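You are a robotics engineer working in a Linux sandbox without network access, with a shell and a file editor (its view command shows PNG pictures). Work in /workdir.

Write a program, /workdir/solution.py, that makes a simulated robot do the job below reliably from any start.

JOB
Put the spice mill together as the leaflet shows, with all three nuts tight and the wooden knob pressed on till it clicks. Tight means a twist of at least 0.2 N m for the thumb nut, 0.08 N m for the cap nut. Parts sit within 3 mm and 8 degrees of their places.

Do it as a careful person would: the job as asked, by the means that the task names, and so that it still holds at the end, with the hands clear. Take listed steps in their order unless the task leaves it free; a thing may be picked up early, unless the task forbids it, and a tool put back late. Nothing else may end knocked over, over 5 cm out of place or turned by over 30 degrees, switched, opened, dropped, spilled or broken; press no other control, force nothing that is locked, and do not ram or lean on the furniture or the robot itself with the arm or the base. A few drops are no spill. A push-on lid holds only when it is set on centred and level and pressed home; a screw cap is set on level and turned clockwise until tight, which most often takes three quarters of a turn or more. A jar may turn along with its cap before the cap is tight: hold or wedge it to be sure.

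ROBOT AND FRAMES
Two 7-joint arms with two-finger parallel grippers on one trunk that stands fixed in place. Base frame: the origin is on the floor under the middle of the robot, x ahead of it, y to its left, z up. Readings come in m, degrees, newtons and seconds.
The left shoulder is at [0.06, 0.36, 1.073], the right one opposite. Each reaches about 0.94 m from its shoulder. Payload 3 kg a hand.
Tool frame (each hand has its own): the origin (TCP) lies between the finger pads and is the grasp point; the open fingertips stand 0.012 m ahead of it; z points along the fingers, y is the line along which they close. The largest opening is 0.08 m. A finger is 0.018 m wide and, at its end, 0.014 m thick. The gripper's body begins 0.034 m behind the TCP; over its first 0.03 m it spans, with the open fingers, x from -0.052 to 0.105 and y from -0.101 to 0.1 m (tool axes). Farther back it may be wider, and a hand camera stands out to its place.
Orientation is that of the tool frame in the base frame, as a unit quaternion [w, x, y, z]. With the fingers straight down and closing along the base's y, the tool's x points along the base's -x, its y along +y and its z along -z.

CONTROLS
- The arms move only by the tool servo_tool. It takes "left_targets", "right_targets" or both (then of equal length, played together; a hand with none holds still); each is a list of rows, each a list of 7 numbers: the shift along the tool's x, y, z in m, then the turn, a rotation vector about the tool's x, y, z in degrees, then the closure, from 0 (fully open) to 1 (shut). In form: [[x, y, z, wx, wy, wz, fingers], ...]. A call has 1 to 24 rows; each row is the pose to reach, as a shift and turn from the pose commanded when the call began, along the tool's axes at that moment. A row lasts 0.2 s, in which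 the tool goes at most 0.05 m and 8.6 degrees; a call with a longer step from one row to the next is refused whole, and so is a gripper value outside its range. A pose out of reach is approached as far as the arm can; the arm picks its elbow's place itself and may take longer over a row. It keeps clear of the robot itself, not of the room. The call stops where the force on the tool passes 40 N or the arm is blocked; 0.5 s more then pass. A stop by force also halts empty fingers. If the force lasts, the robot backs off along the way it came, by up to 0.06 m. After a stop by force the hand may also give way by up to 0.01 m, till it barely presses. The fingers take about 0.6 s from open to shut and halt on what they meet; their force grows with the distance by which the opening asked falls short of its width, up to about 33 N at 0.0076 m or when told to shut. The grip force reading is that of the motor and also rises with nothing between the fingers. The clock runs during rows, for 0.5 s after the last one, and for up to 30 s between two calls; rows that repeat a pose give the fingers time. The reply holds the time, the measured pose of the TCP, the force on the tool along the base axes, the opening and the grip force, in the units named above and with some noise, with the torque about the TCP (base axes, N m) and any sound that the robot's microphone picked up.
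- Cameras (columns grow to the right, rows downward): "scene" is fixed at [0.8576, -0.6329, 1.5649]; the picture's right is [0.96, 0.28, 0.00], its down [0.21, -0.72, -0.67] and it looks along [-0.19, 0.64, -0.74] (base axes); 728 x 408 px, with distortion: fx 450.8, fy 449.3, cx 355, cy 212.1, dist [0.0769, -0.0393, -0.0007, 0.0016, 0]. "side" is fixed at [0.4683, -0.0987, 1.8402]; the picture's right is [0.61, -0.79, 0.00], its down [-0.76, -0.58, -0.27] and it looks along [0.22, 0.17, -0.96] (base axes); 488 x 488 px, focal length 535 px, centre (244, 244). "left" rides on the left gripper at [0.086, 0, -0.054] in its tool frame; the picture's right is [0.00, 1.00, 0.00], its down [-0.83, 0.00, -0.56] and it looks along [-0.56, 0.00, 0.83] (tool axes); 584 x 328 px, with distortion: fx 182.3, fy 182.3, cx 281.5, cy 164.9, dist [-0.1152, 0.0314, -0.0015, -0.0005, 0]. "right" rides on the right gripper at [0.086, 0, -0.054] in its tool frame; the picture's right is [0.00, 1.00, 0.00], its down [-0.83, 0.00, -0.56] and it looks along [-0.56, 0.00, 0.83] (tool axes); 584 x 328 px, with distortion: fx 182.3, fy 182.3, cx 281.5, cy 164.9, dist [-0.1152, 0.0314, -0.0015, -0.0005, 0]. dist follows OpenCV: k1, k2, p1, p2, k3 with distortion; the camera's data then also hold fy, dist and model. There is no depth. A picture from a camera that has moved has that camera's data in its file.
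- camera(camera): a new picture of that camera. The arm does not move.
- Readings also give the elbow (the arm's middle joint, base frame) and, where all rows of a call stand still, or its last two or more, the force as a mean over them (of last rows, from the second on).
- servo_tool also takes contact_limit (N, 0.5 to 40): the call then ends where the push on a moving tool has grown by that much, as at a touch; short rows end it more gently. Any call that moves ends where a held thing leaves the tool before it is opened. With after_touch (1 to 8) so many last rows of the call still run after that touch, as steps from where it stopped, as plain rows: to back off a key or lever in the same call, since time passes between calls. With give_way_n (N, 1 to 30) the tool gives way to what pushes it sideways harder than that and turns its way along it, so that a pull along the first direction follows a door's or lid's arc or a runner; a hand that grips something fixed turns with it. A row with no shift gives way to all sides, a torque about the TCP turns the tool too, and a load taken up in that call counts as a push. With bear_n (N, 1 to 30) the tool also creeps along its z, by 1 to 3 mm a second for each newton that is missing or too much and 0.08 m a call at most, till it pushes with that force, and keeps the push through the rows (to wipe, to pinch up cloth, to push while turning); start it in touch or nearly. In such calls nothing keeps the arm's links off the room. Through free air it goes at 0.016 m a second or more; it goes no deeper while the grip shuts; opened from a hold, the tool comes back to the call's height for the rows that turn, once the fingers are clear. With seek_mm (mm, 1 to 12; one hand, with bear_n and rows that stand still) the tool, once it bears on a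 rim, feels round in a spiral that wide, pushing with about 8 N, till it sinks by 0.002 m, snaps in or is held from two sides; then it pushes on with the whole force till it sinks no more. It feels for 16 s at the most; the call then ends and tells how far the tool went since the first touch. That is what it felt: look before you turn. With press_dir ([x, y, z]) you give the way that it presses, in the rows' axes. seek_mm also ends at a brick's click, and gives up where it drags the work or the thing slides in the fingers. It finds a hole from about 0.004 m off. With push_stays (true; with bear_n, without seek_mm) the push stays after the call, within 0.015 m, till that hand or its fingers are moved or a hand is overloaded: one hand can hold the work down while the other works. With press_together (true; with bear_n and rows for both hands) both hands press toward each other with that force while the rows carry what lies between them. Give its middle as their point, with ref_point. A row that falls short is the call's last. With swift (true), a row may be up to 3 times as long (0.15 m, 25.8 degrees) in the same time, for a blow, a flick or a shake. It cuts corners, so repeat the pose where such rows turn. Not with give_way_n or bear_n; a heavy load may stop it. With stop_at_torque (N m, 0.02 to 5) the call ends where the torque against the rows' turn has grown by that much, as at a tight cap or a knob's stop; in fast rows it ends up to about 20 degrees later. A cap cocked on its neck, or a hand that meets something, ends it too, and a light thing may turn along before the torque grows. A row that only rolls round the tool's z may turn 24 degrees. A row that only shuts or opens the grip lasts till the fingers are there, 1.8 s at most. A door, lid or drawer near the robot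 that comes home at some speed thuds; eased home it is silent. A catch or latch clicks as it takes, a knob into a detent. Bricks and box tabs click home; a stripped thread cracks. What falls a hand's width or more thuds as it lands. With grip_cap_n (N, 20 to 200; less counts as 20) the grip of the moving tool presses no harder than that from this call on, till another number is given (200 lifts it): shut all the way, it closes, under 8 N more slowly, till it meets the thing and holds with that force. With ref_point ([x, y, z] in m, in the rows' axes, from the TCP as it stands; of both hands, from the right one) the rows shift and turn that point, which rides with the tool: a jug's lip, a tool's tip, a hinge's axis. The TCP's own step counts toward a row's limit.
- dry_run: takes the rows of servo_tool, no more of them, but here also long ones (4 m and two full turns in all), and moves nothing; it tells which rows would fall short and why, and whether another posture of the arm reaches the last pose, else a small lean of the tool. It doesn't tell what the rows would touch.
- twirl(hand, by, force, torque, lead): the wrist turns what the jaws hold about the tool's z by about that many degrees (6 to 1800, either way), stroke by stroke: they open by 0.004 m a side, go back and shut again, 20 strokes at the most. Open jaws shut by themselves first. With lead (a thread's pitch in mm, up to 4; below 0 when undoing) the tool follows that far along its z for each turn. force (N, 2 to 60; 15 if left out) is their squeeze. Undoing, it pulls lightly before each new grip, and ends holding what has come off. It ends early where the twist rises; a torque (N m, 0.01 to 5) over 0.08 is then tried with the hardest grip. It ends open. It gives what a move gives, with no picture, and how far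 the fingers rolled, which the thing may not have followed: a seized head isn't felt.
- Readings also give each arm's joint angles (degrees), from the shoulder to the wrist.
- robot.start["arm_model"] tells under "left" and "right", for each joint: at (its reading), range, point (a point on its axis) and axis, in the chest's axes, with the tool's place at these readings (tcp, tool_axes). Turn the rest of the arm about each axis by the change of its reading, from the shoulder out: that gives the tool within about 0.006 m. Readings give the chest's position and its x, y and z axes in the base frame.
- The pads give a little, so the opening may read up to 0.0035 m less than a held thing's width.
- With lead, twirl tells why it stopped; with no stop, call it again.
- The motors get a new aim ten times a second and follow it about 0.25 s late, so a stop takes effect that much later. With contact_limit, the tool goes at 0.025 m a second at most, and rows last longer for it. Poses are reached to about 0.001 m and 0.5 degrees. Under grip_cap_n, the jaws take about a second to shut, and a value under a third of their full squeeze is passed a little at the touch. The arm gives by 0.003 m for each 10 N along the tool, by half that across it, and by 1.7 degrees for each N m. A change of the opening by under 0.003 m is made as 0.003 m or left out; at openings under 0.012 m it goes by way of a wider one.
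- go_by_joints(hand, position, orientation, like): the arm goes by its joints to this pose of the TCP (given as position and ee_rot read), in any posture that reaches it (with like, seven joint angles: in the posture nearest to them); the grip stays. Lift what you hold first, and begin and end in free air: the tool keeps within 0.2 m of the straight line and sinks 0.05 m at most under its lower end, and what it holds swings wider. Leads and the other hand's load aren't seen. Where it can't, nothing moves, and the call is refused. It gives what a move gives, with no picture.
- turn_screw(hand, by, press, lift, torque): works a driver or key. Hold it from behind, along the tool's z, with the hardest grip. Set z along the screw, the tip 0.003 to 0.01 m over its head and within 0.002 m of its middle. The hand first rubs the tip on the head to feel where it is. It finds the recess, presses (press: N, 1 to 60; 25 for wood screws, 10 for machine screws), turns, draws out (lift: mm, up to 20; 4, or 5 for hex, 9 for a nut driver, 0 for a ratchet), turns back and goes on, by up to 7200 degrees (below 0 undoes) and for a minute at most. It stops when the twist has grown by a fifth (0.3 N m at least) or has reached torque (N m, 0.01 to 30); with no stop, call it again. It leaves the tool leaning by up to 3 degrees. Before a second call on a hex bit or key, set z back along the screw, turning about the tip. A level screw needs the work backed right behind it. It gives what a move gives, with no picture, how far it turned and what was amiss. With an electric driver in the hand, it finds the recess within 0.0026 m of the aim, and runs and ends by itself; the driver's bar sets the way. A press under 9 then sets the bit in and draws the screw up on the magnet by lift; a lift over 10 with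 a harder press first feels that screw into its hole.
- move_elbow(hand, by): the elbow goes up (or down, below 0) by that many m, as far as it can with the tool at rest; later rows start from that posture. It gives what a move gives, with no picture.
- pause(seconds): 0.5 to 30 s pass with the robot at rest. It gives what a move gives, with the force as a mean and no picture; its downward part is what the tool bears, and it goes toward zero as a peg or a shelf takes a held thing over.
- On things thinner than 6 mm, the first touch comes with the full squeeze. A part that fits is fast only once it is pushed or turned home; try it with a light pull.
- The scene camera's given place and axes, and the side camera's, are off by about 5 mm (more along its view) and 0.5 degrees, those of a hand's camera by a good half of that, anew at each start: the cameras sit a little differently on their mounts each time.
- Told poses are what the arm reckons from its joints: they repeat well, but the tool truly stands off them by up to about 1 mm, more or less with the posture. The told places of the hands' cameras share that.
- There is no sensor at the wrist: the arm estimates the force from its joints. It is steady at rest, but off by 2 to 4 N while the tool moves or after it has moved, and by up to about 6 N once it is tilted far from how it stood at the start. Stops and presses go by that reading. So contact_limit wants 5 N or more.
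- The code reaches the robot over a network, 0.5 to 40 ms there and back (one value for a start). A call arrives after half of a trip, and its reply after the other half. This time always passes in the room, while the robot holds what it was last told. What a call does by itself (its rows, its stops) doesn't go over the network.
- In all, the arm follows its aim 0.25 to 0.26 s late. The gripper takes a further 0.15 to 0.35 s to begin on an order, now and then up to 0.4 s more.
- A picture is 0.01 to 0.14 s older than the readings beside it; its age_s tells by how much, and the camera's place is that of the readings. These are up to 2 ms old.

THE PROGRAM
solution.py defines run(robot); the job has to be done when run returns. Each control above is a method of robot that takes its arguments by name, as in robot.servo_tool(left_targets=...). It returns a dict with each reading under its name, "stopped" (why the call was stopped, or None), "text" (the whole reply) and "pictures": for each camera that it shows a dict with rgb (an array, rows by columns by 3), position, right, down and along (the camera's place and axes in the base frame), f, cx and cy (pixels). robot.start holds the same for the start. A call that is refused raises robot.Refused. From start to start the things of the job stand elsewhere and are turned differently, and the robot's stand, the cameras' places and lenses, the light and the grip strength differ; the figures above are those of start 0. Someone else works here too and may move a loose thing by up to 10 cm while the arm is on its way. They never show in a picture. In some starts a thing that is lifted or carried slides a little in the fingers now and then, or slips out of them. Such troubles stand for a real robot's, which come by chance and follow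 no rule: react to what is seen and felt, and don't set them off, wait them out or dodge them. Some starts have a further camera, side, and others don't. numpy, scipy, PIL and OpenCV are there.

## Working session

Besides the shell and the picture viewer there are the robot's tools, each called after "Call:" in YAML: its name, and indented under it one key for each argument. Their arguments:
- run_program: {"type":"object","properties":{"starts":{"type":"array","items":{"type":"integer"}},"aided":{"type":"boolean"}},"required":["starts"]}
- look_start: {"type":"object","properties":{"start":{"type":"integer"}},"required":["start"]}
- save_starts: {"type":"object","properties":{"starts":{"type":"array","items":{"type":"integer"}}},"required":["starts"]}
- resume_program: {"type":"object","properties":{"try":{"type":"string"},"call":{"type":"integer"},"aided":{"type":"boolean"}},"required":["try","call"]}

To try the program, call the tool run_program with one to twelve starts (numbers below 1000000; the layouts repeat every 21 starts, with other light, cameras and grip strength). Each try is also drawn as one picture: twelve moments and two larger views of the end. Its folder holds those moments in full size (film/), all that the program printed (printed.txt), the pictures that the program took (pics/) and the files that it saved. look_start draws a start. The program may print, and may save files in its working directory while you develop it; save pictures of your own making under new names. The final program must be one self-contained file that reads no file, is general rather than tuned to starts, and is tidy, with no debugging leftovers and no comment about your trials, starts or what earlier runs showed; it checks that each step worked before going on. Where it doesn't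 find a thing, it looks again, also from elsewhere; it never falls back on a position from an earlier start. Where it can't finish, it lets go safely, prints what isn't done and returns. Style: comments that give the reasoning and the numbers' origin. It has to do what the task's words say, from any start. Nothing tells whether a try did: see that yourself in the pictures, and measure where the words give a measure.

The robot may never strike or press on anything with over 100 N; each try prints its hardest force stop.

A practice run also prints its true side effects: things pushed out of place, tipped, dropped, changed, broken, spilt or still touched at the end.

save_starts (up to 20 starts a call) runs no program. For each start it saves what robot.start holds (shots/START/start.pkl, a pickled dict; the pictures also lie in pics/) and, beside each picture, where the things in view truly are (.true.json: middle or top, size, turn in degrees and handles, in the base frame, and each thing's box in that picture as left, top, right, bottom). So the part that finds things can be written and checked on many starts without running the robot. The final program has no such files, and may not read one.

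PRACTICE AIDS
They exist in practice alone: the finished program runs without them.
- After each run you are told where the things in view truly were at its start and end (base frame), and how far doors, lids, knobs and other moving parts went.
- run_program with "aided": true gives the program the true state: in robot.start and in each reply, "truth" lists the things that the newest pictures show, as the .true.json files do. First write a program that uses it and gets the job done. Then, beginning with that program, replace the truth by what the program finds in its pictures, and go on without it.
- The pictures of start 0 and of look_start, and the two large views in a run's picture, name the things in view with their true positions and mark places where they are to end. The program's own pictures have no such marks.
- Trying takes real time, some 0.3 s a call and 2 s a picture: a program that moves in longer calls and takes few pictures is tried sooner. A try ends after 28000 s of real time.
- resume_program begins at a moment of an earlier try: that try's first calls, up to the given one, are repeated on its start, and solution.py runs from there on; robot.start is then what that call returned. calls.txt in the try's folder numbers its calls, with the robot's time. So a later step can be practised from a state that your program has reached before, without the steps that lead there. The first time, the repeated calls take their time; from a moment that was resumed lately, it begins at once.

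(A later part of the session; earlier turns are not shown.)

```bash
cd /workdir && ls && wc -l src/*.py x*.py && cat src/a_geom.py src/b_models.py
```

```text
ba.py
base0.py
d1.py
d2.py
d3.py
dev.py
dims.py
e1.py
e2.py
e3.py
e4.py
e5.py
lib.py
mk.sh
mont.py
pics
rect.py
runs
shots
solution.py
src
start0
t1.py
tmp
tplan.py
tplan2.py
x1.py
x10.py
x2.py
x3.py
x4.py
x5.py
x6.py
x7.py
x8.py
x9.py
xb.py
xc.py
  201 src/a_geom.py
   41 src/b_models.py
  163 src/c_view.py
  109 src/d_arm.py
   79 src/e_plan.py
   32 x1.py
   11 x10.py
   17 x2.py
   16 x3.py
   19 x4.py
   24 x5.py
   17 x6.py
   20 x7.py
    7 x8.py
   29 x9.py
   84 xb.py
   63 xc.py
  932 total
import itertools

import cv2
import numpy as np
from scipy.ndimage import map_coordinates, maximum_filter
from scipy.optimize import least_squares
from scipy.spatial.transform import Rotation

# Lengths are millimetres and angles degrees throughout; only class Arm speaks metres to the robot.
X, Y, Z = np.eye(3)


def turn(axis, degrees):
    return Rotation.from_rotvec(np.asarray(axis, float) * degrees, degrees=True).as_matrix()


def heading(degrees):
    return np.array([np.cos(np.radians(degrees)), np.sin(np.radians(degrees)), 0.0])


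def bearing(vector):
    return float(np.degrees(np.arctan2(vector[1], vector[0])))


def wrap(degrees, period=360.0):
    return (degrees + period / 2) % period - period / 2


def flat(vector):
    return float(np.hypot(vector[0], vector[1]))


def unit(vectors):
    return vectors / (np.linalg.norm(vectors, axis=-1, keepdims=True) + 1e-12)


class Pose:
    """A rigid placement: rotation R and origin p."""

    def __init__(self, p=(0, 0, 0), R=np.eye(3)):
        self.p, self.R = np.array(p, float), np.array(R, float)

    @staticmethod
    def upright(p, yaw=0.0):
        return Pose(p, turn(Z, yaw))

    def __matmul__(self, other):
        return Pose(self.p + self.R @ other.p, self.R @ other.R)

    def __call__(self, points):
        return np.asarray(points, float) @ self.R.T + self.p

    def inverse(self):
        return Pose(-self.R.T @ self.p, self.R.T)

    def shifted(self, by):
        return Pose(self.p + by, self.R)

    def turned(self, axis, degrees, about=None):
        about, R = self.p if about is None else about, turn(axis, degrees)
        return Pose(about + R @ (self.p - about), R @ self.R)

    def angle_to(self, other):
        return float(np.degrees(Rotation.from_matrix(self.R.T @ other.R).magnitude()))

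    def toward(self, other, share):
        spin = Rotation.from_matrix(self.R.T @ other.R).as_rotvec() * share
        return Pose(self.p + (other.p - self.p) * share, self.R @ Rotation.from_rotvec(spin).as_matrix())

    @property
    def yaw(self):
        return bearing(self.R[:, 0])

    @property
    def lean(self):
        return float(np.degrees(np.arccos(np.clip(self.R[2, 2], -1, 1))))


class Round:
    """An upright cylinder or cone from z0 to z1, of diameter d0 below and d1 above."""

    def __init__(self, d0, z0, z1, d1=None, at=(0, 0), cut=False):
        self.r0, self.r1 = d0 / 2, (d0 if d1 is None else d1) / 2
        self.z0, self.z1, self.at, self.cut = z0, z1, np.array([*at, 0.0]), cut

    def depth(self, points):
        """How far points lie outside (below 0: inside), roughly."""
        z = points[..., 2]
        radius = self.r0 + (self.r1 - self.r0) * np.clip((z - self.z0) / (self.z1 - self.z0), 0, 1)
        out = np.hypot(points[..., 0] - self.at[0], points[..., 1] - self.at[1]) - radius
        return np.maximum(out, np.maximum(self.z0 - z, z - self.z1))

    def creases(self, step):
        for radius, z in ((self.r0, self.z0), (self.r1, self.z1)):
            angle = np.linspace(0, 2 * np.pi, max(12, int(2 * np.pi * radius / step)), endpoint=False)
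            out = np.c_[np.cos(angle), np.sin(angle), 0 * angle]
            yield self.at + out * radius + Z * z, np.cross(Z, out)

    def outlines(self, eye, step):
        """The two lines along which sight rays from eye graze the side."""
        eye = eye - self.at
        radius = self.r0 + (self.r1 - self.r0) * (eye[2] - self.z0) / (self.z1 - self.z0)
        if abs(radius) < flat(eye):
            for side in (-1, 1):
                out = heading(bearing(eye) + side * np.degrees(np.arccos(radius / flat(eye))))
                yield segment(self.at + out * self.r0 + Z * self.z0, self.at + out * self.r1 + Z * self.z1, step)


class Prism:
    """An upright prism over a convex polygon whose corners run anticlockwise."""

    def __init__(self, corners, z0, z1, cut=False):
        self.corners, self.z0, self.z1, self.cut = np.array(corners, float), z0, z1, cut
        along = unit(np.roll(self.corners, -1, 0) - self.corners)
        self.normals = np.c_[along[:, 1], -along[:, 0]]
        self.offsets = (self.normals * self.corners).sum(1)

    def depth(self, points):
        out = np.maximum(self.z0 - points[..., 2], points[..., 2] - self.z1)
        for (nx, ny), offset in zip(self.normals, self.offsets):
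            out = np.maximum(out, points[..., 0] * nx + points[..., 1] * ny - offset)
        return out

    def creases(self, step):
        for a, b in zip(self.corners, np.roll(self.corners, -1, 0)):
            yield segment([*a, self.z0], [*b, self.z0], step)
            yield segment([*a, self.z1], [*b, self.z1], step)
            yield segment([*a, self.z0], [*a, self.z1], step)

    def outlines(self, eye, step):
        return ()


def segment(a, b, step):
    a, b = np.array(a, float), np.array(b, float)
    count = max(2, int(np.linalg.norm(b - a) / step))
    return a + np.outer((np.arange(count) + 0.5) / count, b - a), np.tile(unit(b - a), (count, 1))


def box(x0, x1, y0, y1, z0, z1, cut=False):
    return Prism([(x0, y0), (x1, y0), (x1, y1), (x0, y1)], z0, z1, cut)


def hexagon(across_flats, z0, z1, cut=False):
    """A hexagon with two flats facing along x, as on all keyed parts of the mill."""
    return Prism([heading(30 + 60 * k)[:2] * across_flats / np.sqrt(3) for k in range(6)], z0, z1, cut)


class Shape:
    """A solid made by adding and cutting pieces in turn, with the edges that a camera can see on it."""

    def __init__(self, *pieces, step=1.2):
        self.pieces, self.step = pieces, step
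        points, tangents = (np.vstack(c) for c in zip(*(c for p in pieces for c in p.creases(step))))
        # The share of a small circle round an edge that lies in the solid tells a sharp crease from
        # a shallow one, and both from lines that are buried or in the air.
        a = unit(np.cross(tangents, [0.3, 0.2, 1.0]))
        angle = (np.arange(24)[:, None, None] + 0.37) * np.pi / 12
        ring = points + 0.3 * (a * np.cos(angle) + np.cross(tangents, a) * np.sin(angle))
        share = (self.depth(ring) < 0).mean(0)
        real = (share > 0.05) & (share < 0.95) & (abs(share - 0.5) > 0.03)
        self.points, self.tangents, self.sharp = points[real], tangents[real], abs(share[real] - 0.5) > 0.15
        self.low, self.high = self.points.min(0), self.points.max(0)
        self.radius = float(np.hypot(*self.points[:, :2].T).max())
        # Points all over the surface, 4 mm apart, for the hand's clearance.
        grid = np.stack(np.meshgrid(*(np.arange(a - 1, b + 3, 4.0) for a, b in zip(self.low, self.high))), -1).reshape(-1, 3)
        grid = grid[abs(self.depth(grid)) <= 2]
        slope = unit(np.stack([self.depth(grid + 0.05 * e) - self.depth(grid - 0.05 * e) for e in (X, Y, Z)], 1))
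        self.skin = np.vstack([grid - slope * self.depth(grid)[:, None], self.points[::2]])

    def depth(self, points):
        out = np.full(points.shape[:-1], 1e6)
        for piece in self.pieces:
            out = np.maximum(out, -piece.depth(points)) if piece.cut else np.minimum(out, piece.depth(points))
        return out

    def blocks(self, points, eye, margin=-0.12):
        """Whether the solid, grown by margin, stands between each of points and eye."""
        rays = unit(eye - points) + 1e-9
        ends = (np.stack([self.low - 2 - margin, self.high + 2 + margin])[:, None] - points) / rays
        near = np.maximum(ends.min(0).max(1), 0.5)
        far = np.minimum(ends.max(0).min(1), np.linalg.norm(eye - points, axis=1))
        blocked, crossing = np.zeros(len(points), bool), far > near
        steps = near[crossing] + (far - near)[crossing] * np.linspace(0, 1, 48)[:, None] ** 1.7
        blocked[crossing] = (self.depth(points[crossing] + steps[..., None] * rays[crossing]) < margin).any(0)
        return blocked

    def edges(self, eye):
        """Points and tangents of the sharp creases and the outlines that are seen from eye."""
        behind = self.points + unit(self.points - eye) * np.array([0.5, 1.5])[:, None, None]
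        wanted = self.sharp | (self.depth(behind) > 0).all(0)
        points, tangents = [self.points[wanted]], [self.tangents[wanted]]
        for piece in self.pieces:
            if not piece.cut:
                for line, along in piece.outlines(eye, self.step):
                    bare = abs(self.depth(line)) < 0.05
                    points.append(line[bare])
                    tangents.append(along[bare])
        points, tangents = np.vstack(points), np.vstack(tangents)
        seen = ~self.blocks(points, eye)
        return points[seen], tangents[seen]


def lathe(*profile):
    """Pieces of a turned body from (diameter, height) pairs, bottom to top."""
    return [Round(d0, z0, z1, d1) for (d0, z0), (d1, z1) in zip(profile, profile[1:]) if z1 > z0]


def bore(diameter, z0, z1, top=None, at=(0, 0)):
    return Round(diameter, z0 - 0.01, z1 + 0.01, top, at, cut=True)


TABLE = 740.0
STUDS = (-50.0, 50.0)
CASE = Shape(box(-74.5, 74.5, -64.5, 64.5, 0, 14), box(-63, 63, -52, 52, 14, 84),
             box(-27.9, 27.9, -52.01, 40, 14, 52.6, cut=True), Round(62, 84, 93), hexagon(46.1, 84, 93.01, cut=True),
             bore(34, 60, 84), Round(16, 60, 80), bore(10, 60, 80),
             *(Round(d, z0, z1, at=(x, 0)) for x in STUDS for d, z0, z1 in ((11.8, 84, 140), (5.6, 140, 160))), step=2)
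HOLDER = Shape(box(-30, 30, -30, 30, 0, 26), bore(10, 7, 26), step=1.5)
SHAFT = Shape(Round(9.4, 0, 19), Round(16, 19, 23), hexagon(10, 23, 40.6), Round(9.4, 40.6, 110.5),
              hexagon(7.9, 110.5, 120.8), Round(5.6, 120.8, 130.5))
DRAWER = Shape(box(-25.9, 25.9, 0, 83, 0, 36), box(-22.9, 22.9, 3, 79.7, 3.8, 36.01, cut=True),
               box(-29.5, 29.5, -8.5, 0, 0, 43), step=2)
CONE = Shape(Round(29, 0, 24.4, 21.6), hexagon(10.6, -0.01, 24.41, cut=True), step=0.8)
RING = Shape(hexagon(44.6, 0, 21.3), bore(34.4, 0, 21.3, 33.3))
HOPPER = Shape(Round(59.6, 0, 12), Round(59.6, 12, 41.7, 82.3), bore(53.4, 12, 41.7, 76.1), bore(40.7, 0, 12), step=2)
BRIDGE = Shape(box(-62.8, 62.8, -13, 13, 0, 10), bore(17, 0, 10), *(bore(7.2, 0, 10, at=(x, 0)) for x in STUDS))
BUSH = Shape(Round(15.5, 0, 10), Round(23.8, 10, 20), bore(10.1, 0, 20))
NUT = Shape(Round(15.5, 0, 5), Round(26.8, 5, 15), bore(6.4, 0, 15))
SPACER = Shape(Round(27.8, 0, 12), bore(10.4, 0, 12))
CRANK = Shape(Round(25, 0, 10), box(0, 85, -6.5, 6.5, 0, 7.8), Round(19.7, 0, 10, at=(85, 0)),
              Round(5.9, 10, 26, at=(85, 0)), hexagon(8.8, -0.01, 10.01, cut=True))
CAP = Shape(*lathe((26.2, 0), (26.2, 16), (21.6, 19.3), (10, 21)))
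KNOB = Shape(*lathe((18.8, 0), (18.8, 17), (25.8, 21.5), (25.8, 30.5), (21, 32.5), (12, 34)))

FINGER = Shape(box(-9, 9, 0, 14.5, -9, 12), box(-10, 10, 2, 20, -22, -6), box(-11, 11, 6, 27, -36, -18), step=3)
PALM = Shape(box(-20, 20, -101, 101, -60, -34), step=8)
CAMERA = Pose([86, 0, -54], np.c_[[0, 1, 0], [-0.8271, 0, -0.5621], [-0.5621, 0, 0.8271]])


def hand_pieces(width):
    return [(PALM, Pose()), (FINGER, Pose(Y * width / 2)), (FINGER, Pose.upright(-Y * width / 2, 180))]
```

```bash
cd /workdir && cat src/c_view.py src/d_arm.py
```

```text
class View:
    """One picture with its camera. mount corrects the told place of the camera; tool and width say where the hand was."""

    def __init__(self, picture, mount=None, tool=None, width=0.0):
        self.rgb = np.asarray(picture["rgb"], np.float32)
        left, _, right = np.linalg.svd(np.c_[picture["right"], picture["down"], picture["along"]])
        self.told = Pose(np.asarray(picture["position"]) * 1000, left @ right)
        self.camera = self.told @ (mount or Pose())
        self.focal = np.array([picture["f"], picture.get("fy", picture["f"])], float)
        self.centre = np.array([picture["cx"], picture["cy"]], float)
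        self.dist = np.array(picture.get("dist", np.zeros(5)), float)
        self.tool, self.width = tool, width
        self.smooth = cv2.GaussianBlur(self.rgb, (0, 0), 0.6)

    def project(self, points, camera=None):
        local = (camera or self.camera).inverse()(points)
        x, y = (local[..., i] / np.maximum(local[..., 2], 1.0) for i in (0, 1))
        k1, k2, p1, p2, k3 = self.dist
        r2 = np.minimum(x * x + y * y, 6.0)  # the lens polynomial holds only within the picture
        scale = 1 + r2 * (k1 + r2 * (k2 + r2 * k3))
        bent = np.stack([x * scale + 2 * p1 * x * y + p2 * (r2 + 2 * x * x),
                         y * scale + 2 * p2 * x * y + p1 * (r2 + 2 * y * y)], -1)
        return bent * self.focal + self.centre

    def shows(self, points, hiding=(), border=4):
        """Which points lie in the picture, clear of the hand and of the (shape, pose) pairs in hiding."""
        pixel = self.project(points)
        ok = (pixel > border).all(-1) & (pixel < np.array(self.rgb.shape[1::-1]) - 1 - border).all(-1)
        if self.tool is not None:
            hiding = [*hiding, *((shape, self.tool @ pose) for shape, pose in hand_pieces(self.width))]
        for shape, pose in hiding:
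            local = pose.inverse()
            ok[ok] = ~shape.blocks(local(points[ok]), local(self.camera.p), margin=1.0)
        return ok

    def colours(self, pixels):
        return np.stack([map_coordinates(self.smooth[..., c], [pixels[..., 1], pixels[..., 0]], order=1, mode="nearest")
                         for c in range(3)], -1)


class Trace:
    """The edges of a shape as one view should show them, with the picture's contrast across each."""

    STEP = 0.5  # pixels between samples across an edge

    def __init__(self, view, shape, pose, span, hiding=()):
        points, tangents = shape.edges(pose.inverse()(view.camera.p))
        seen = view.shows(pose(points), hiding)
        points, tangents = points[seen], tangents[seen]
        pixels = view.project(pose(points))
        along = view.project(pose(points + tangents)) - pixels
        # An edge that points at the camera has no direction in the picture.
        broad = np.linalg.norm(along, axis=1) * np.linalg.norm(pose(points) - view.camera.p, axis=1) > 0.25 * view.focal[0]
        self.view, self.points, self.pixels, along = view, points[broad], pixels[broad], unit(along[broad])
        self.normals = np.c_[-along[:, 1], along[:, 0]]
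        self.offsets = np.arange(-span, span + 0.01, self.STEP)
        across = np.arange(-span - 0.5, span + 0.51, self.STEP)[:, None] * self.normals[:, None]
        colour = sum(view.colours((self.pixels + side * along)[:, None] + across) for side in (-0.9, 0, 0.9)) / 3
        # Contrast counts relative to brightness, so that edges in the shade weigh as much as lit ones.
        level = colour.mean((1, 2))[:, None] + 40
        self.contrast = np.linalg.norm(colour[:, 2:] - colour[:, :-2], axis=2) / level

    def shift(self, pose, camera=None):
        """How many pixels each edge moves across itself when the shape takes another pose."""
        return ((self.view.project(pose(self.points), camera) - self.pixels) * self.normals).sum(1)

    def support(self, shifts):
        """The summed edge evidence, at most 1 a point, for each row of shifts."""
        index = np.rint((shifts - self.offsets[0]) / self.STEP).astype(int)
        inside = (index >= 0) & (index < len(self.offsets))
        evidence = self.contrast / (self.contrast + 0.12)
        return (evidence[np.arange(len(self.points)), np.clip(index, 0, len(self.offsets) - 1)] * inside).sum(-1)

    def peaks(self, spread):
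        """The offset of the likeliest real edge for each point, and a weight that is 0 where there is none."""
        c, rows = self.contrast, np.arange(len(self.points))
        is_peak = (c[:, 1:-1] >= c[:, :-2]) & (c[:, 1:-1] > c[:, 2:])
        merit = is_peak * c[:, 1:-1] * np.exp(-0.5 * (self.offsets[1:-1] / spread) ** 2)
        best = merit.argmax(1) + 1
        before, top, after = c[rows, best - 1], c[rows, best], c[rows, best + 1]
        found = self.offsets[best] + self.STEP * 0.5 * (before - after) / np.minimum(before - 2 * top + after, -1e-9)
        weight = (merit.max(1) > 0) * np.clip((top - 0.03) / 0.15, 0, 1)
        return np.where(weight > 0, found, 0.0), weight


def displaced(pose, freedoms, amounts):
    """pose moved by amounts along freedoms: ("slide", direction, reach) or ("spin", axis, reach, centre)."""
    moved = pose
    for (kind, axis, _, *centre), amount in zip(freedoms, amounts):
        moved = moved.shifted(axis * amount) if kind == "slide" else moved.turned(axis, amount, *centre)
    return moved


def on_top(reach, yaw_reach=None):
    """The freedoms of a thing that stands upright."""
    return [("slide", X, reach), ("slide", Y, reach)] + ([] if yaw_reach is None else [("spin", Z, yaw_reach)])


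def fit(views, shape, pose, freedoms, hiding=()):
    """Fit shape to the edges in views, starting from pose.

    Each freedom is first searched on a grid as far as its reach, then all are refined together.
    Returns the pose and the share of the expected edges that were found within a pixel of it.
    """
    def linear(traces):
        return [np.stack([t.shift(displaced(pose, freedoms, 0.1 * e)) / 0.1 for e in np.eye(len(freedoms))], 1) for t in traces]

    def trace(span):
        return [t for t in (Trace(v, shape, pose, span, hiding) for v in views) if len(t.points) > 5]

    reach = np.array([f[2] for f in freedoms], float)
    traces = trace(3)
    if traces and reach.any():
        rates = np.max([np.percentile(abs(j), 90, axis=0) for j in linear(traces)], axis=0)
        traces = trace(min(30, int(np.linalg.norm(rates * reach)) + 2))
        # One grid step moves the edges by about a pixel.
        axes = [np.linspace(-r, r, 2 * min(int(np.ceil(r * rate)), 10) + 1) for r, rate in zip(reach, rates)]
        grid = np.array(list(itertools.product(*axes)))
        score = sum(np.concatenate([t.support(part @ j.T) for part in np.array_split(grid, len(grid) // 500 + 1)])
                    for t, j in zip(traces, linear(traces)))
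        pose = displaced(pose, freedoms, grid[np.argmax(score)])
    quality = 0.0
    for spread in (1.5, 1.0, 0.8):
        traces = trace(3)
        if not traces:
            return pose, 0.0
        slopes = np.vstack(linear(traces))
        found, weight = (np.concatenate(c) for c in zip(*(t.peaks(spread) for t in traces)))
        amounts = np.zeros(len(freedoms))
        for _ in range(6):
            w = weight / (1 + ((found - slopes @ amounts) / (0.5 * spread)) ** 2)
            amounts = np.linalg.solve((slopes.T * w) @ slopes + 0.05 * np.eye(len(freedoms)), (slopes.T * w) @ found)
        pose = displaced(pose, freedoms, amounts)
        quality = float(((abs(found - slopes @ amounts) < 1.0) * np.minimum(1, 3 * weight)).mean())
    return pose, quality


def fit_mount(views, shape, pose, spreads=(2.5, 1.5, 1.0, 0.8)):
    """Where a hand's camera truly sits, from views of one standing shape taken with the wrist turned differently.

    Returns the mount (the true camera in the told camera's axes), the shape's pose and the share of edges found.
    """
    mount, stands = views[0].told.inverse() @ views[0].camera, on_top(0, 0) + [("slide", Z, 0)]

    def moved(amounts):
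        step = Pose(amounts[:3], Rotation.from_rotvec(amounts[3:6], degrees=True).as_matrix())
        return mount @ step, displaced(pose, stands, amounts[6:])

    for spread in spreads:
        traces = [Trace(view, shape, pose, int(2 * spread) + 2) for view in views]
        found, weight = (np.concatenate(c) for c in zip(*(t.peaks(spread) for t in traces)))

        def misses(amounts):
            camera, place = moved(amounts)
            return weight * (np.concatenate([t.shift(place, t.view.told @ camera) for t in traces]) - found)

        best = least_squares(misses, np.zeros(10), loss="cauchy", f_scale=0.5 * spread)
        mount, pose = moved(best.x)
        for view in views:
            view.camera = view.told @ mount
    return mount, pose, float(((abs(best.fun) < 1) * np.minimum(1, 3 * weight)).mean())


def pointing(toward, tilt=0.0, roll=0.0):
    """The tool's axes with its camera side toward a bearing, and the fingers tilted from straight down that way."""
    return turn(Z, toward) @ turn(Y, -tilt) @ np.diag([1.0, -1.0, -1.0]) @ turn(X, roll)


def stretch(shoulder, pose):
    """How far the wrist must be from the shoulder: it lies 207 mm behind the TCP and 88 mm off the tool's axis."""
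    arm = pose.p - pose.R[:, 2] * 207 - shoulder
    along = arm @ pose.R[:, 2]
    return float(np.hypot(along, np.sqrt(max(arm @ arm - along ** 2, 0)) - 88))


class Arm:
    """One arm. Every move is planned from the measured pose, so errors don't add up."""

    def __init__(self, robot, name):
        self.robot, self.name, self.side = robot, name, 1 if name == "left" else -1
        self.shoulder = np.array([60.0, 360.0 * self.side, 1073.0])
        self.reply, self.mount = robot.start, Pose()
        self.closure = 1.0 if self.squeeze > 8 else float(np.clip(1 - self.width / 80, 0, 1))

    def read(self, key):
        return self.reply[f"{self.name}_{key}"]

    @property
    def pose(self):
        w, x, y, z = self.read("ee_rot")
        return Pose(np.array(self.read("position")) * 1000, Rotation.from_quat([x, y, z, w]).as_matrix())

    @property
    def width(self):
        return self.read("gripper_width") * 1000

    @property
    def squeeze(self):
        return self.read("grasp_force")

    @property
    def force(self):
        return np.array(self.reply.get(f"{self.name}_mean force", self.read("wrist_force")))

    def rows(self, poses):
        here, rows, last = self.pose.inverse(), [], np.zeros(3)
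        for step in (here @ pose for pose in poses):
            # Past half a turn the rotation vector has to grow on, not flip over.
            spin = Rotation.from_matrix(step.R).as_rotvec(degrees=True)
            last = min(spin, spin - 360 * unit(spin), key=lambda option: np.linalg.norm(option - last))
            rows.append([*map(float, step.p / 1000), *map(float, last), self.closure])
        return rows

    def servo(self, rows, **options):
        self.reply = self.robot.servo_tool(**{f"{self.name}_targets": rows}, **options)
        self.closure = rows[-1][6]
        return not self.reply["stopped"] and not any("out of reach" in key for key in self.reply)

    def play(self, poses, **options):
        """Follow poses; False if the arm was stopped or fell short."""
        return all(self.servo(self.rows(poses[i:i + 24]), **options) for i in range(0, len(poses), 24))

    def winding(self, pose):
        """The bearing of the tool's x, counted so that the wrist's dead zone is never crossed."""
        middle = bearing(pose.p - self.shoulder) + 132 * self.side
        return middle + wrap(bearing(pose.R[:, 1]) + 90 - middle)

    def between(self, a, b, step=35.0, swing=7.0):
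        """Poses from a to b, the TCP in a straight line and the wrist turning the way that it can."""
        spin = self.winding(b) - self.winding(a)
        unspun = b.turned(Z, -spin)
        count = int(max(1, np.ceil(np.linalg.norm(b.p - a.p) / step), np.ceil(np.hypot(spin, a.angle_to(unspun)) / swing)))
        return [a.toward(unspun, k / count).turned(Z, spin * k / count) for k in range(1, count + 1)]

    def way(self, *goals, step=25.0, swing=6.0):
        """The poses that lead through goals, drawn in toward the shoulder where a turning wrist would be out of reach."""
        stations, poses = [self.pose, *goals], []
        for a, b in zip(stations, goals):
            limit = max(705, stretch(self.shoulder, a), stretch(self.shoulder, b)) + 1
            for pose in self.between(a, b, step, swing):
                while stretch(self.shoulder, pose) > limit:
                    pose = pose.shifted(-2 * heading(bearing(pose.p - self.shoulder)))
                poses.append(pose)
        return poses

    def move(self, *goals, step=25.0, **options):
        return self.play(self.way(*goals, step=step), **options)

    def settle(self, goal, within=0.6):
        """Go to goal, and take up what the servo leaves over."""
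        for _ in range(3):
            if np.linalg.norm(self.pose.p - goal.p) < within and self.pose.angle_to(goal) < 0.3:
                break
            self.move(goal)

    def can(self, *goals):
        """Whether the arm's joints allow the way through goals."""
        poses = self.way(*goals)
        try:
            reply = self.robot.dry_run(**{f"{self.name}_targets": self.rows(poses[::-1][::len(poses) // 24 + 1][::-1])})
        except self.robot.Refused:
            return False
        return not any("fall short" in key for key in reply)

    def fingers(self, width, **options):
        self.servo([[0.0] * 6 + [float(np.clip(1 - width / 80, 0, 1))]], **options)

    def look(self):
        picture = self.robot.camera(camera=self.name)["pictures"][self.name]
        return View(picture, self.mount, self.pose, self.width)
```

```bash
cd /workdir && cat src/e_plan.py xb.py xc.py
```

```text
class Hold:
    """A way to hold a part: the tool's pose in the part's axes, and the width of the part there."""

    def __init__(self, tool, width, cost=0.0):
        self.tool, self.width, self.cost = tool, width, cost


def pinches(width, height, tilts, bearings=range(0, 360, 10), behind=0.0, at=0.0):
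    """Holds with upright pads, the TCP at height and so far behind the point (at, 0). The first tilt is the best."""
    return [Hold(Pose(X * at + Z * height - heading(toward) * behind, pointing(toward, tilt)), width, abs(tilt - tilts[0]) / 15)
            for tilt in tilts for toward in bearings]


def wall_pinches():
    """The hopper is wider than the jaws, so they take its wall, which leans by 21 degrees, at the rim."""
    return [Hold(Pose.upright((0, 0, 0), toward) @ Pose([-38.5, 0, 38.9], turn(Y, -21) @ pointing(side * 90, tilt)) @ Pose(Z * 0), 3.0, tilt / 30)
            for toward in range(0, 360, 10) for side in (-1, 1) for tilt in (38,)]


class Part:
    def __init__(self, name, shape, period=360, holds=()):
        self.name, self.shape, self.period, self.holds = name, shape, period, list(holds)
        self.pose, self.seated = None, False

    def alike(self, pose):
        """All poses in which the part looks as in pose; a round part's are taken every 10 degrees."""
        return [pose.turned(Z, angle) for angle in range(0, 360, self.period or 10)]


TILTS = (35, 45, 25, 15)


def make_parts():
    # A tilted fingertip's lowest corner lies 15 mm under the TCP; the heights keep it 1.5 mm or more over the table
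    # and over what lies round the part's seat. Cone and ring go 80 mm down the shaft, which has to pass the palm.
    parts = [Part("case", CASE), Part("holder", HOLDER, 90),
             Part("drawer", DRAWER, 360, pinches(59, 30, (45, 35), [90], at=0)),
             Part("shaft", SHAFT, 60, pinches(9.4, 100, TILTS)),
             Part("cone", CONE, 60, pinches(24.5, 26.5, (42,), range(0, 360, 5), 6)),
             Part("ring", RING, 60, pinches(44.6, 26, (42,), range(30, 360, 60), 6)),
             Part("hopper", HOPPER, 0, wall_pinches()),
             Part("bridge", BRIDGE, 180, [h for at, toward in ((-28, 0), (28, 180)) for h in pinches(26, 16.7, (25, 35, 45, 15, 0), [toward], at=at)]),
             Part("bush", BUSH, 0, pinches(23.8, 26.5, TILTS)),
             Part("nut", NUT, 0, pinches(26.8, 18, TILTS)), Part("nut2", NUT, 0, pinches(26.8, 18, TILTS)),
             Part("spacer", SPACER, 0, pinches(27.8, 17, TILTS)),
             Part("crank", CRANK, 360, pinches(13, 16.7, (25, 35, 15, 0), [180, 0], at=28)),
             Part("cap", CAP, 0, pinches(26.2, 18, TILTS)),
             Part("knob", KNOB, 0, pinches(25.8, 33, TILTS))]
    for hold in parts[2].holds:
        hold.tool = hold.tool.shifted(-Y * 4.5)
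    return {part.name: part for part in parts}


def hand_boxes(opening):
    """The hand as boxes (lowest and highest corner) in the tool's axes; the fingertips come first."""
    half = opening / 2
    fingers = [((-x, half, z0), (x, half + y, z1)) for x, y, z0, z1 in ((9, 14, -9, 12), (9.5, 17.5, -14, -9), (10, 21.5, -19, -14), (11, 26, -36, -19))]
    boxes = [box for low, high in fingers for box in ((low, high), ((low[0], -high[1], low[2]), (high[0], -low[1], high[2])))]
    return np.array(boxes + [((-17, -101, -70), (17, 101, -34)), ((-32, -103, -110), (32, 103, -70)),  # palm
                             ((-53, -35, -95), (-17, 35, -44)),  # the housing opposite the camera
                             ((17, -16, -80), (80, 16, -65)), ((78, -14, -80), (106, 14, -46)),  # camera
                             ((-50, -50, -260), (50, 50, -110))], float)  # wrist


def room(tool, opening, cloud, way=Z, lifts=(0, 8, 20, 40, 70, 110)):
    """The least gap between the hand and the points of cloud or the table, as it comes to tool from along way."""
    boxes = hand_boxes(opening)
    corners = np.stack([np.where(corner, boxes[2:, 1], boxes[2:, 0]) for corner in itertools.product((0, 1), repeat=3)])
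    gap = float(tool(corners)[..., 2].min() - TABLE)
    local = tool.inverse()(cloud)
    for lift in lifts:
        points = local - tool.R.T @ way * lift
        points = points[((points > boxes[:, 0].min(0) - 10) & (points < boxes[:, 1].max(0) + 10)).all(1)]
        if len(points):
            outside = np.maximum(np.maximum(boxes[:, None, 0] - points, points - boxes[:, None, 1]), 0)
            gap = min(gap, float(np.sqrt((outside ** 2).sum(-1).min())))
    return gap

# ---------- dev helpers ----------
import json, pickle
NAMES={'mill case':('case',CASE,(0,0,0)),'spice drawer':('drawer',DRAWER,(0,-28,0)),'mill shaft':('shaft',SHAFT,(0,0,0)),'cone burr':('cone',CONE,(0,0,0)),'ring burr':('ring',RING,(0,0,0)),
 'brass hopper':('hopper',HOPPER,(0,0,0)),'iron bridge':('bridge',BRIDGE,(0,0,0)),'bronze bush':('bush',BUSH,(0,0,0)),'spacer ring':('spacer',SPACER,(0,0,0)),'crank arm':('crank',CRANK,(-42,0,0)),
 'thumb nut':('nut',NUT,(0,0,0)),'cap nut':('cap',CAP,(0,0,0)),'wooden knob':('knob',KNOB,(0,0,0)),'shaft holder':('holder',HOLDER,(0,0,0))}
SH={v[0]:v[1] for v in NAMES.values()}; SH['nut2']=NUT
def truth(r):
    T={}
    for t in r.get('truth') or []:
        if t['name'] in NAMES:
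            n,_,off=NAMES[t['name']]
            P=Pose.upright([t['centre'][0]*1000,t['centre'][1]*1000,t['foot_top_z'][0]*1000],t['yaw'])@Pose(off); P.tilt=t['tilt']; P.top=t['foot_top_z'][1]*1000
            T[n+'2' if n in T else n]=P
    return T
def show(P): return f"{P.p.round(2)} yaw {P.yaw:.1f} lean {P.lean:.1f}"
def scene(robot,*names):
    T=truth(robot.camera(camera='scene'))
    for n in names:
        if n in T: print('   truth',n,show(T[n]),'tilt',T[n].tilt,'top',T[n].top, '| in case',(T['case'].inverse()@T[n]).p.round(1),round(wrap(T[n].yaw-T['case'].yaw)))
        else: print('   truth',n,'unseen')
    return T
def report(a,tag=''):
    r=a.reply; stop=(r['stopped'] or '').split(':',1)[-1][:50]
    print(f"[{tag}] t={r['t']:.1f} p={a.pose.p.round(2)} F={a.force.round(1)} M={np.round(a.read('moment'),3)} w={a.width:.2f} g={a.squeeze} {stop}",
      {k:v for k,v in r.items() if not k.startswith(('left_','right_','chest','stop')) and k not in('t','text','pictures','truth','arm_model') and 'allow a turn' not in k} or '')
def overlay(v,items,name,s=3):
    im=cv2.resize(v.rgb.astype(np.uint8),None,fx=s,fy=s,interpolation=cv2.INTER_CUBIC)
    for sh,pose in items:
        t=Trace(v,sh,pose,3,[i for i in items if i[0] is not sh])
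        if len(t.points)==0: continue
        f,w=t.peaks(1.0)
        for (a,b),k in zip((t.pixels+0.5)*s-0.5,w*(abs(f)<1)): cv2.circle(im,(int(round(a)),int(round(b))),1,(0,255,0) if k>0.2 else (255,0,255),-1)
    cv2.imwrite(name+'.png',im[...,::-1])
def keep(v,name):
    pickle.dump({k:(dict(p=x.p,R=x.R) if isinstance(x,Pose) else x) for k,x in v.__dict__.items() if k!='smooth'}|{'rgb':v.rgb.astype(np.uint8)},open(name+'.pkl','wb'))
def travel(a,goal,z=1000):
    here=a.pose
    ok=a.move(Pose([*here.p[:2],max(z,here.p[2])],here.R),Pose([*goal.p[:2],max(z,goal.p[2])],goal.R),goal)
    if not ok: report(a,'travel failed')
    return ok
def eye_pose(target,dist,toward,tilt):
    R=pointing(toward,tilt); return Pose(target-R@(CAMERA.p+CAMERA.R[:,2]*dist),R)
def calibrate(a,case):
    out=bearing(case.p-a.shoulder); V=[]
    for toward,tilt,dist in((out+180*a.side,0,200),(out+90*a.side,0,200),(out,20,210),(out,45,190)):
        P=eye_pose(case([0,0,100]),dist,toward,tilt)
        while stretch(a.shoulder,P)>700: P.p-=heading(out)*5
        travel(a,P,980); V.append(a.look())
    A=[];b=[]
    for v in V:
        p,q=fit([v],CASE,case,on_top(10)+[('slide',Z,10)]); print('  cal',(p.p-case.p).round(1),round(q,2))
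        A.append(np.c_[np.eye(3),-v.told.R]); b.append(p.p)
    x=np.linalg.lstsq(np.vstack(A),np.concatenate(b),rcond=None)[0]; print('  linear',x.round(1))
    for v in V: v.camera=v.told@Pose(x[3:])
    a.mount,case,q=fit_mount(V,CASE,Pose(x[:3],case.R))
    print('  mount',a.mount.p.round(2),Rotation.from_matrix(a.mount.R).as_rotvec(degrees=True).round(2),show(case),q)
    return case
def mountx(x): return Pose(x[:3],Rotation.from_rotvec(x[3:6],degrees=True).as_matrix())
ML0=mountx([0.97,1.06,6.0,-0.01,-0.22,0.16]); CASE0=Pose.upright([764.75,86.8,739.5],-102.25)
def still(a,n=3,**kw): return a.servo([[0]*6+[a.closure]]*n,**kw)
def down_dir(a): return [float(x) for x in a.pose.R.T@-Z]
def gpose(part,h,toward,tilt,u=0,x=0): return Pose(part([x,0,h])-heading(toward)*u,pointing(toward,tilt))
def peek(a,name,part,G,yawr=None,lift=30,hid=()):
    travel(a,G.shifted(Z*lift-heading(bearing(G.R[:,1])+90)*15),max(a.pose.p[2],990)); v=a.look()
    p,q=fit([v],SH[name],part,on_top(3,yawr),hid); print(name,'seen',show(p),round(q,2)); overlay(v,[(SH[name],p)],'o_'+name); keep(v,'v_'+name+'_table'); return p
def grab(a,part,G):
    a.move(G.shifted(Z*15)); a.move(G,step=3,contact_limit=8); report(a,'at')
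    a.fingers(0); report(a,'shut'); held=a.pose.inverse()@part
    a.move(a.pose.shifted(Z*10),step=5); a.move(a.pose.shifted(Z*60)); return held
def inhand(a,name,held,hid=(),tag='held',yaw=False):
    v=a.look(); T=a.pose; side=T.R[:,1]; p0=T@held
    fr=[('slide',unit(np.cross(side,Z)),1.5),('slide',side,1),('spin',side,0,T.p)]+([('spin',Z,3)] if yaw else [])
    p,q=fit([v],SH[name],p0,fr,hid); print(name,tag,'moved',(p.p-p0.p).round(2),'lean',round(p0.lean,1),round(p.lean,1),'yaw',round(p.yaw-p0.yaw,1),'q',round(q,2)); overlay(v,[(SH[name],p),*hid],f'o_{name}_{tag}'); keep(v,f'v_{name}_{tag}')
    return v,T.inverse()@p
def lower(a,G,over=2.5,limit=6):
    for i in range(4):
        ok=a.move(G.shifted(-Z*over),step=2.5,contact_limit=limit); still(a); report(a,'down'); print('   left over',(a.pose.p-G.p).round(2))
        if ok or a.force[2]>3 or a.pose.p[2]-G.p[2]<1: break
    return a.pose.p[2]-G.p[2]
def loadv(name):
    d=pickle.load(open(name if name.endswith('.pkl') else name+'.pkl','rb')); v=View.__new__(View)
    for k,x in d.items(): setattr(v,k,Pose(x['p'],x['R']) if isinstance(x,dict) else x)
    v.rgb=v.rgb.astype(np.float32); v.smooth=cv2.GaussianBlur(v.rgb,(0,0),0.6); return v

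def cloud(parts,*but): return np.vstack([p.pose(p.shape.skin) for p in parts.values() if p.pose is not None and p not in but])
def strain(a,tool):
    """cost of a posture, inf when out of reach"""
    s=max(stretch(a.shoulder,tool),stretch(a.shoulder,Pose([*tool.p[:2],1000],tool.R)))
    off=abs(wrap(bearing(tool.R[:,1])+90-bearing(tool.p-a.shoulder)-10*a.side))
    return np.inf if s>715 else max(s-690,0)/10+off/40
def plans(parts,part,seat,arms,way=Z,slack=8):
    C=cloud(parts,part); out=[]; cache={}
    def cost(a,tool,opening,way,cap):
        key=(a.name,*np.round(tool.p),*np.round(tool.R[:,0]*30),*np.round(tool.R[:,2]*30),opening)
        if key not in cache:
            c=strain(a,tool)
            if c<np.inf:
                g=room(tool,opening,C,way); c=(np.inf if g<1 else c+max(cap-g,0)),g
            else: c=c,0
            cache[key]=c
        return cache[key]
    for a in arms:
        for h in part.holds:
            c,g=cost(a,part.pose@h.tool,min(80,h.width+2*slack),Z,8)
            if c==np.inf: continue
            for s in part.alike(seat):
                c2,g2=cost(a,s@h.tool,h.width+5,way,6)
                if c2<np.inf: out.append((c+c2+h.cost,a,h,s,g,g2))
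    out.sort(key=lambda o:o[0]); return out
def world(T):
    parts=make_parts()
    for n,p in T.items(): parts[n].pose=Pose.upright([*p.p[:2],p.p[2]-0.3],p.yaw)
    return parts
def seats(case):
    S=lambda x,y,z:case@Pose([x,y,z])
    return dict(drawer=S(0,-52,14),shaft=S(0,0,60.5),cone=S(0,0,83.5),ring=S(0,0,84),hopper=S(0,0,93),bridge=S(0,0,140),bush=S(0,0,140),nut=S(-50,0,150),nut2=S(50,0,150),spacer=S(0,0,160),crank=S(0,0,172),cap=S(0,0,182),knob=S(85,0,182))
def describe(o,part):
    c,a,h,s,g,g2=o; P=part.pose@h.tool; Q=s@h.tool
    return f"{part.name:7s} {a.name:5s} cost {c:.1f} tilt {180-P.lean:.0f} pick {a.winding(P):.0f} gap {g:.1f} st {stretch(a.shoulder,P):.0f} | place {a.winding(Q):.0f} gap {g2:.1f} st {stretch(a.shoulder,Q):.0f}"
ENTRY=dict(shaft=20,cone=108,ring=30,hopper=100,bridge=52,bush=52,nut=10,nut2=10,spacer=32,crank=20,cap=10,knob=16)
def others(parts,part,near=None,r=160): return [(p.shape,p.pose) for p in parts.values() if p is not part and p.pose is not None and (near is None or flat(p.pose.p-near)<r)]
def pick(robot,parts,part,a,h):
    G=part.pose@h.tool; a.fingers(min(80,h.width+16))
    travel(a,G.shifted(Z*(45 if part.name!='shaft' else 50))); v=a.look()
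    p,q=fit([v],part.shape,part.pose,on_top(3,4 if part.period else None),others(parts,part,part.pose.p,100)); print(part.name,'seen',show(p),'moved',(p.p-part.pose.p).round(1),round(q,2)); overlay(v,[(part.shape,p)],'o_'+part.name); keep(v,'v_'+part.name+'_table')
    part.pose=p; G=p@h.tool
    a.move(G.shifted(Z*25)); a.move(G,step=4,contact_limit=8); a.settle(G); report(a,'at'); print('   off',(a.pose.p-G.p).round(2))
    a.fingers(0); report(a,'shut'); held=a.pose.inverse()@p
    a.move(a.pose.shifted(Z*(25 if part.name=='shaft' else 6)),step=5); a.move(a.pose.shifted(Z*30)); return held
def hover(robot,parts,part,a,held,seat,entry,z=1000):
    case=parts['case']; G=seat@held.inverse()
    travel(a,G.shifted(Z*(entry+4)),z); a.settle(G.shifted(Z*(entry+4)))
    v,held=inhand(a,part.name,held,[],'hover',yaw=bool(part.period))
    c2,q=fit([v],CASE,case.pose,on_top(1,0)+[('slide',Z,0)],[(part.shape,a.pose@held)]+others(parts,case,case.pose.p,90)); print('case',show(c2),(c2.p-case.pose.p).round(2),round(q,2))
    seat=c2@case.pose.inverse()@seat; now=a.pose@held; print('  lean in hand',now.lean)
    G=seat@held.inverse(); a.settle(G.shifted(Z*(entry+2))); return G
def put(robot,parts,part,a,h,G,*names):
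    left=lower(a,G); T=scene(robot,part.name,*names)
    if left>2:
        still(a,3,bear_n=8,press_dir=down_dir(a),seek_mm=3); report(a,'seek'); print('   left over',(a.pose.p-G.p).round(2)); left=lower(a,G); scene(robot,part.name,*names)
    a.move(a.pose.shifted(Z*0.5)); a.fingers(h.width+5); T=scene(robot,part.name,*names)
    a.move(a.pose.shifted(Z*60),step=6,contact_limit=8); report(a,'left'); keep(a.look(),f'v_{part.name}_done'); T=scene(robot,part.name,*names)
def do(robot,parts,name,arms,seat,*names):
    part=parts[name]; o=plans(parts,part,seat,arms)[0]; print(describe(o,part)); _,a,h,s,_,_=o
    held=pick(robot,parts,part,a,h); G=hover(robot,parts,part,a,held,s,ENTRY[name]); put(robot,parts,part,a,h,G,*names); part.pose=s
    return a
```

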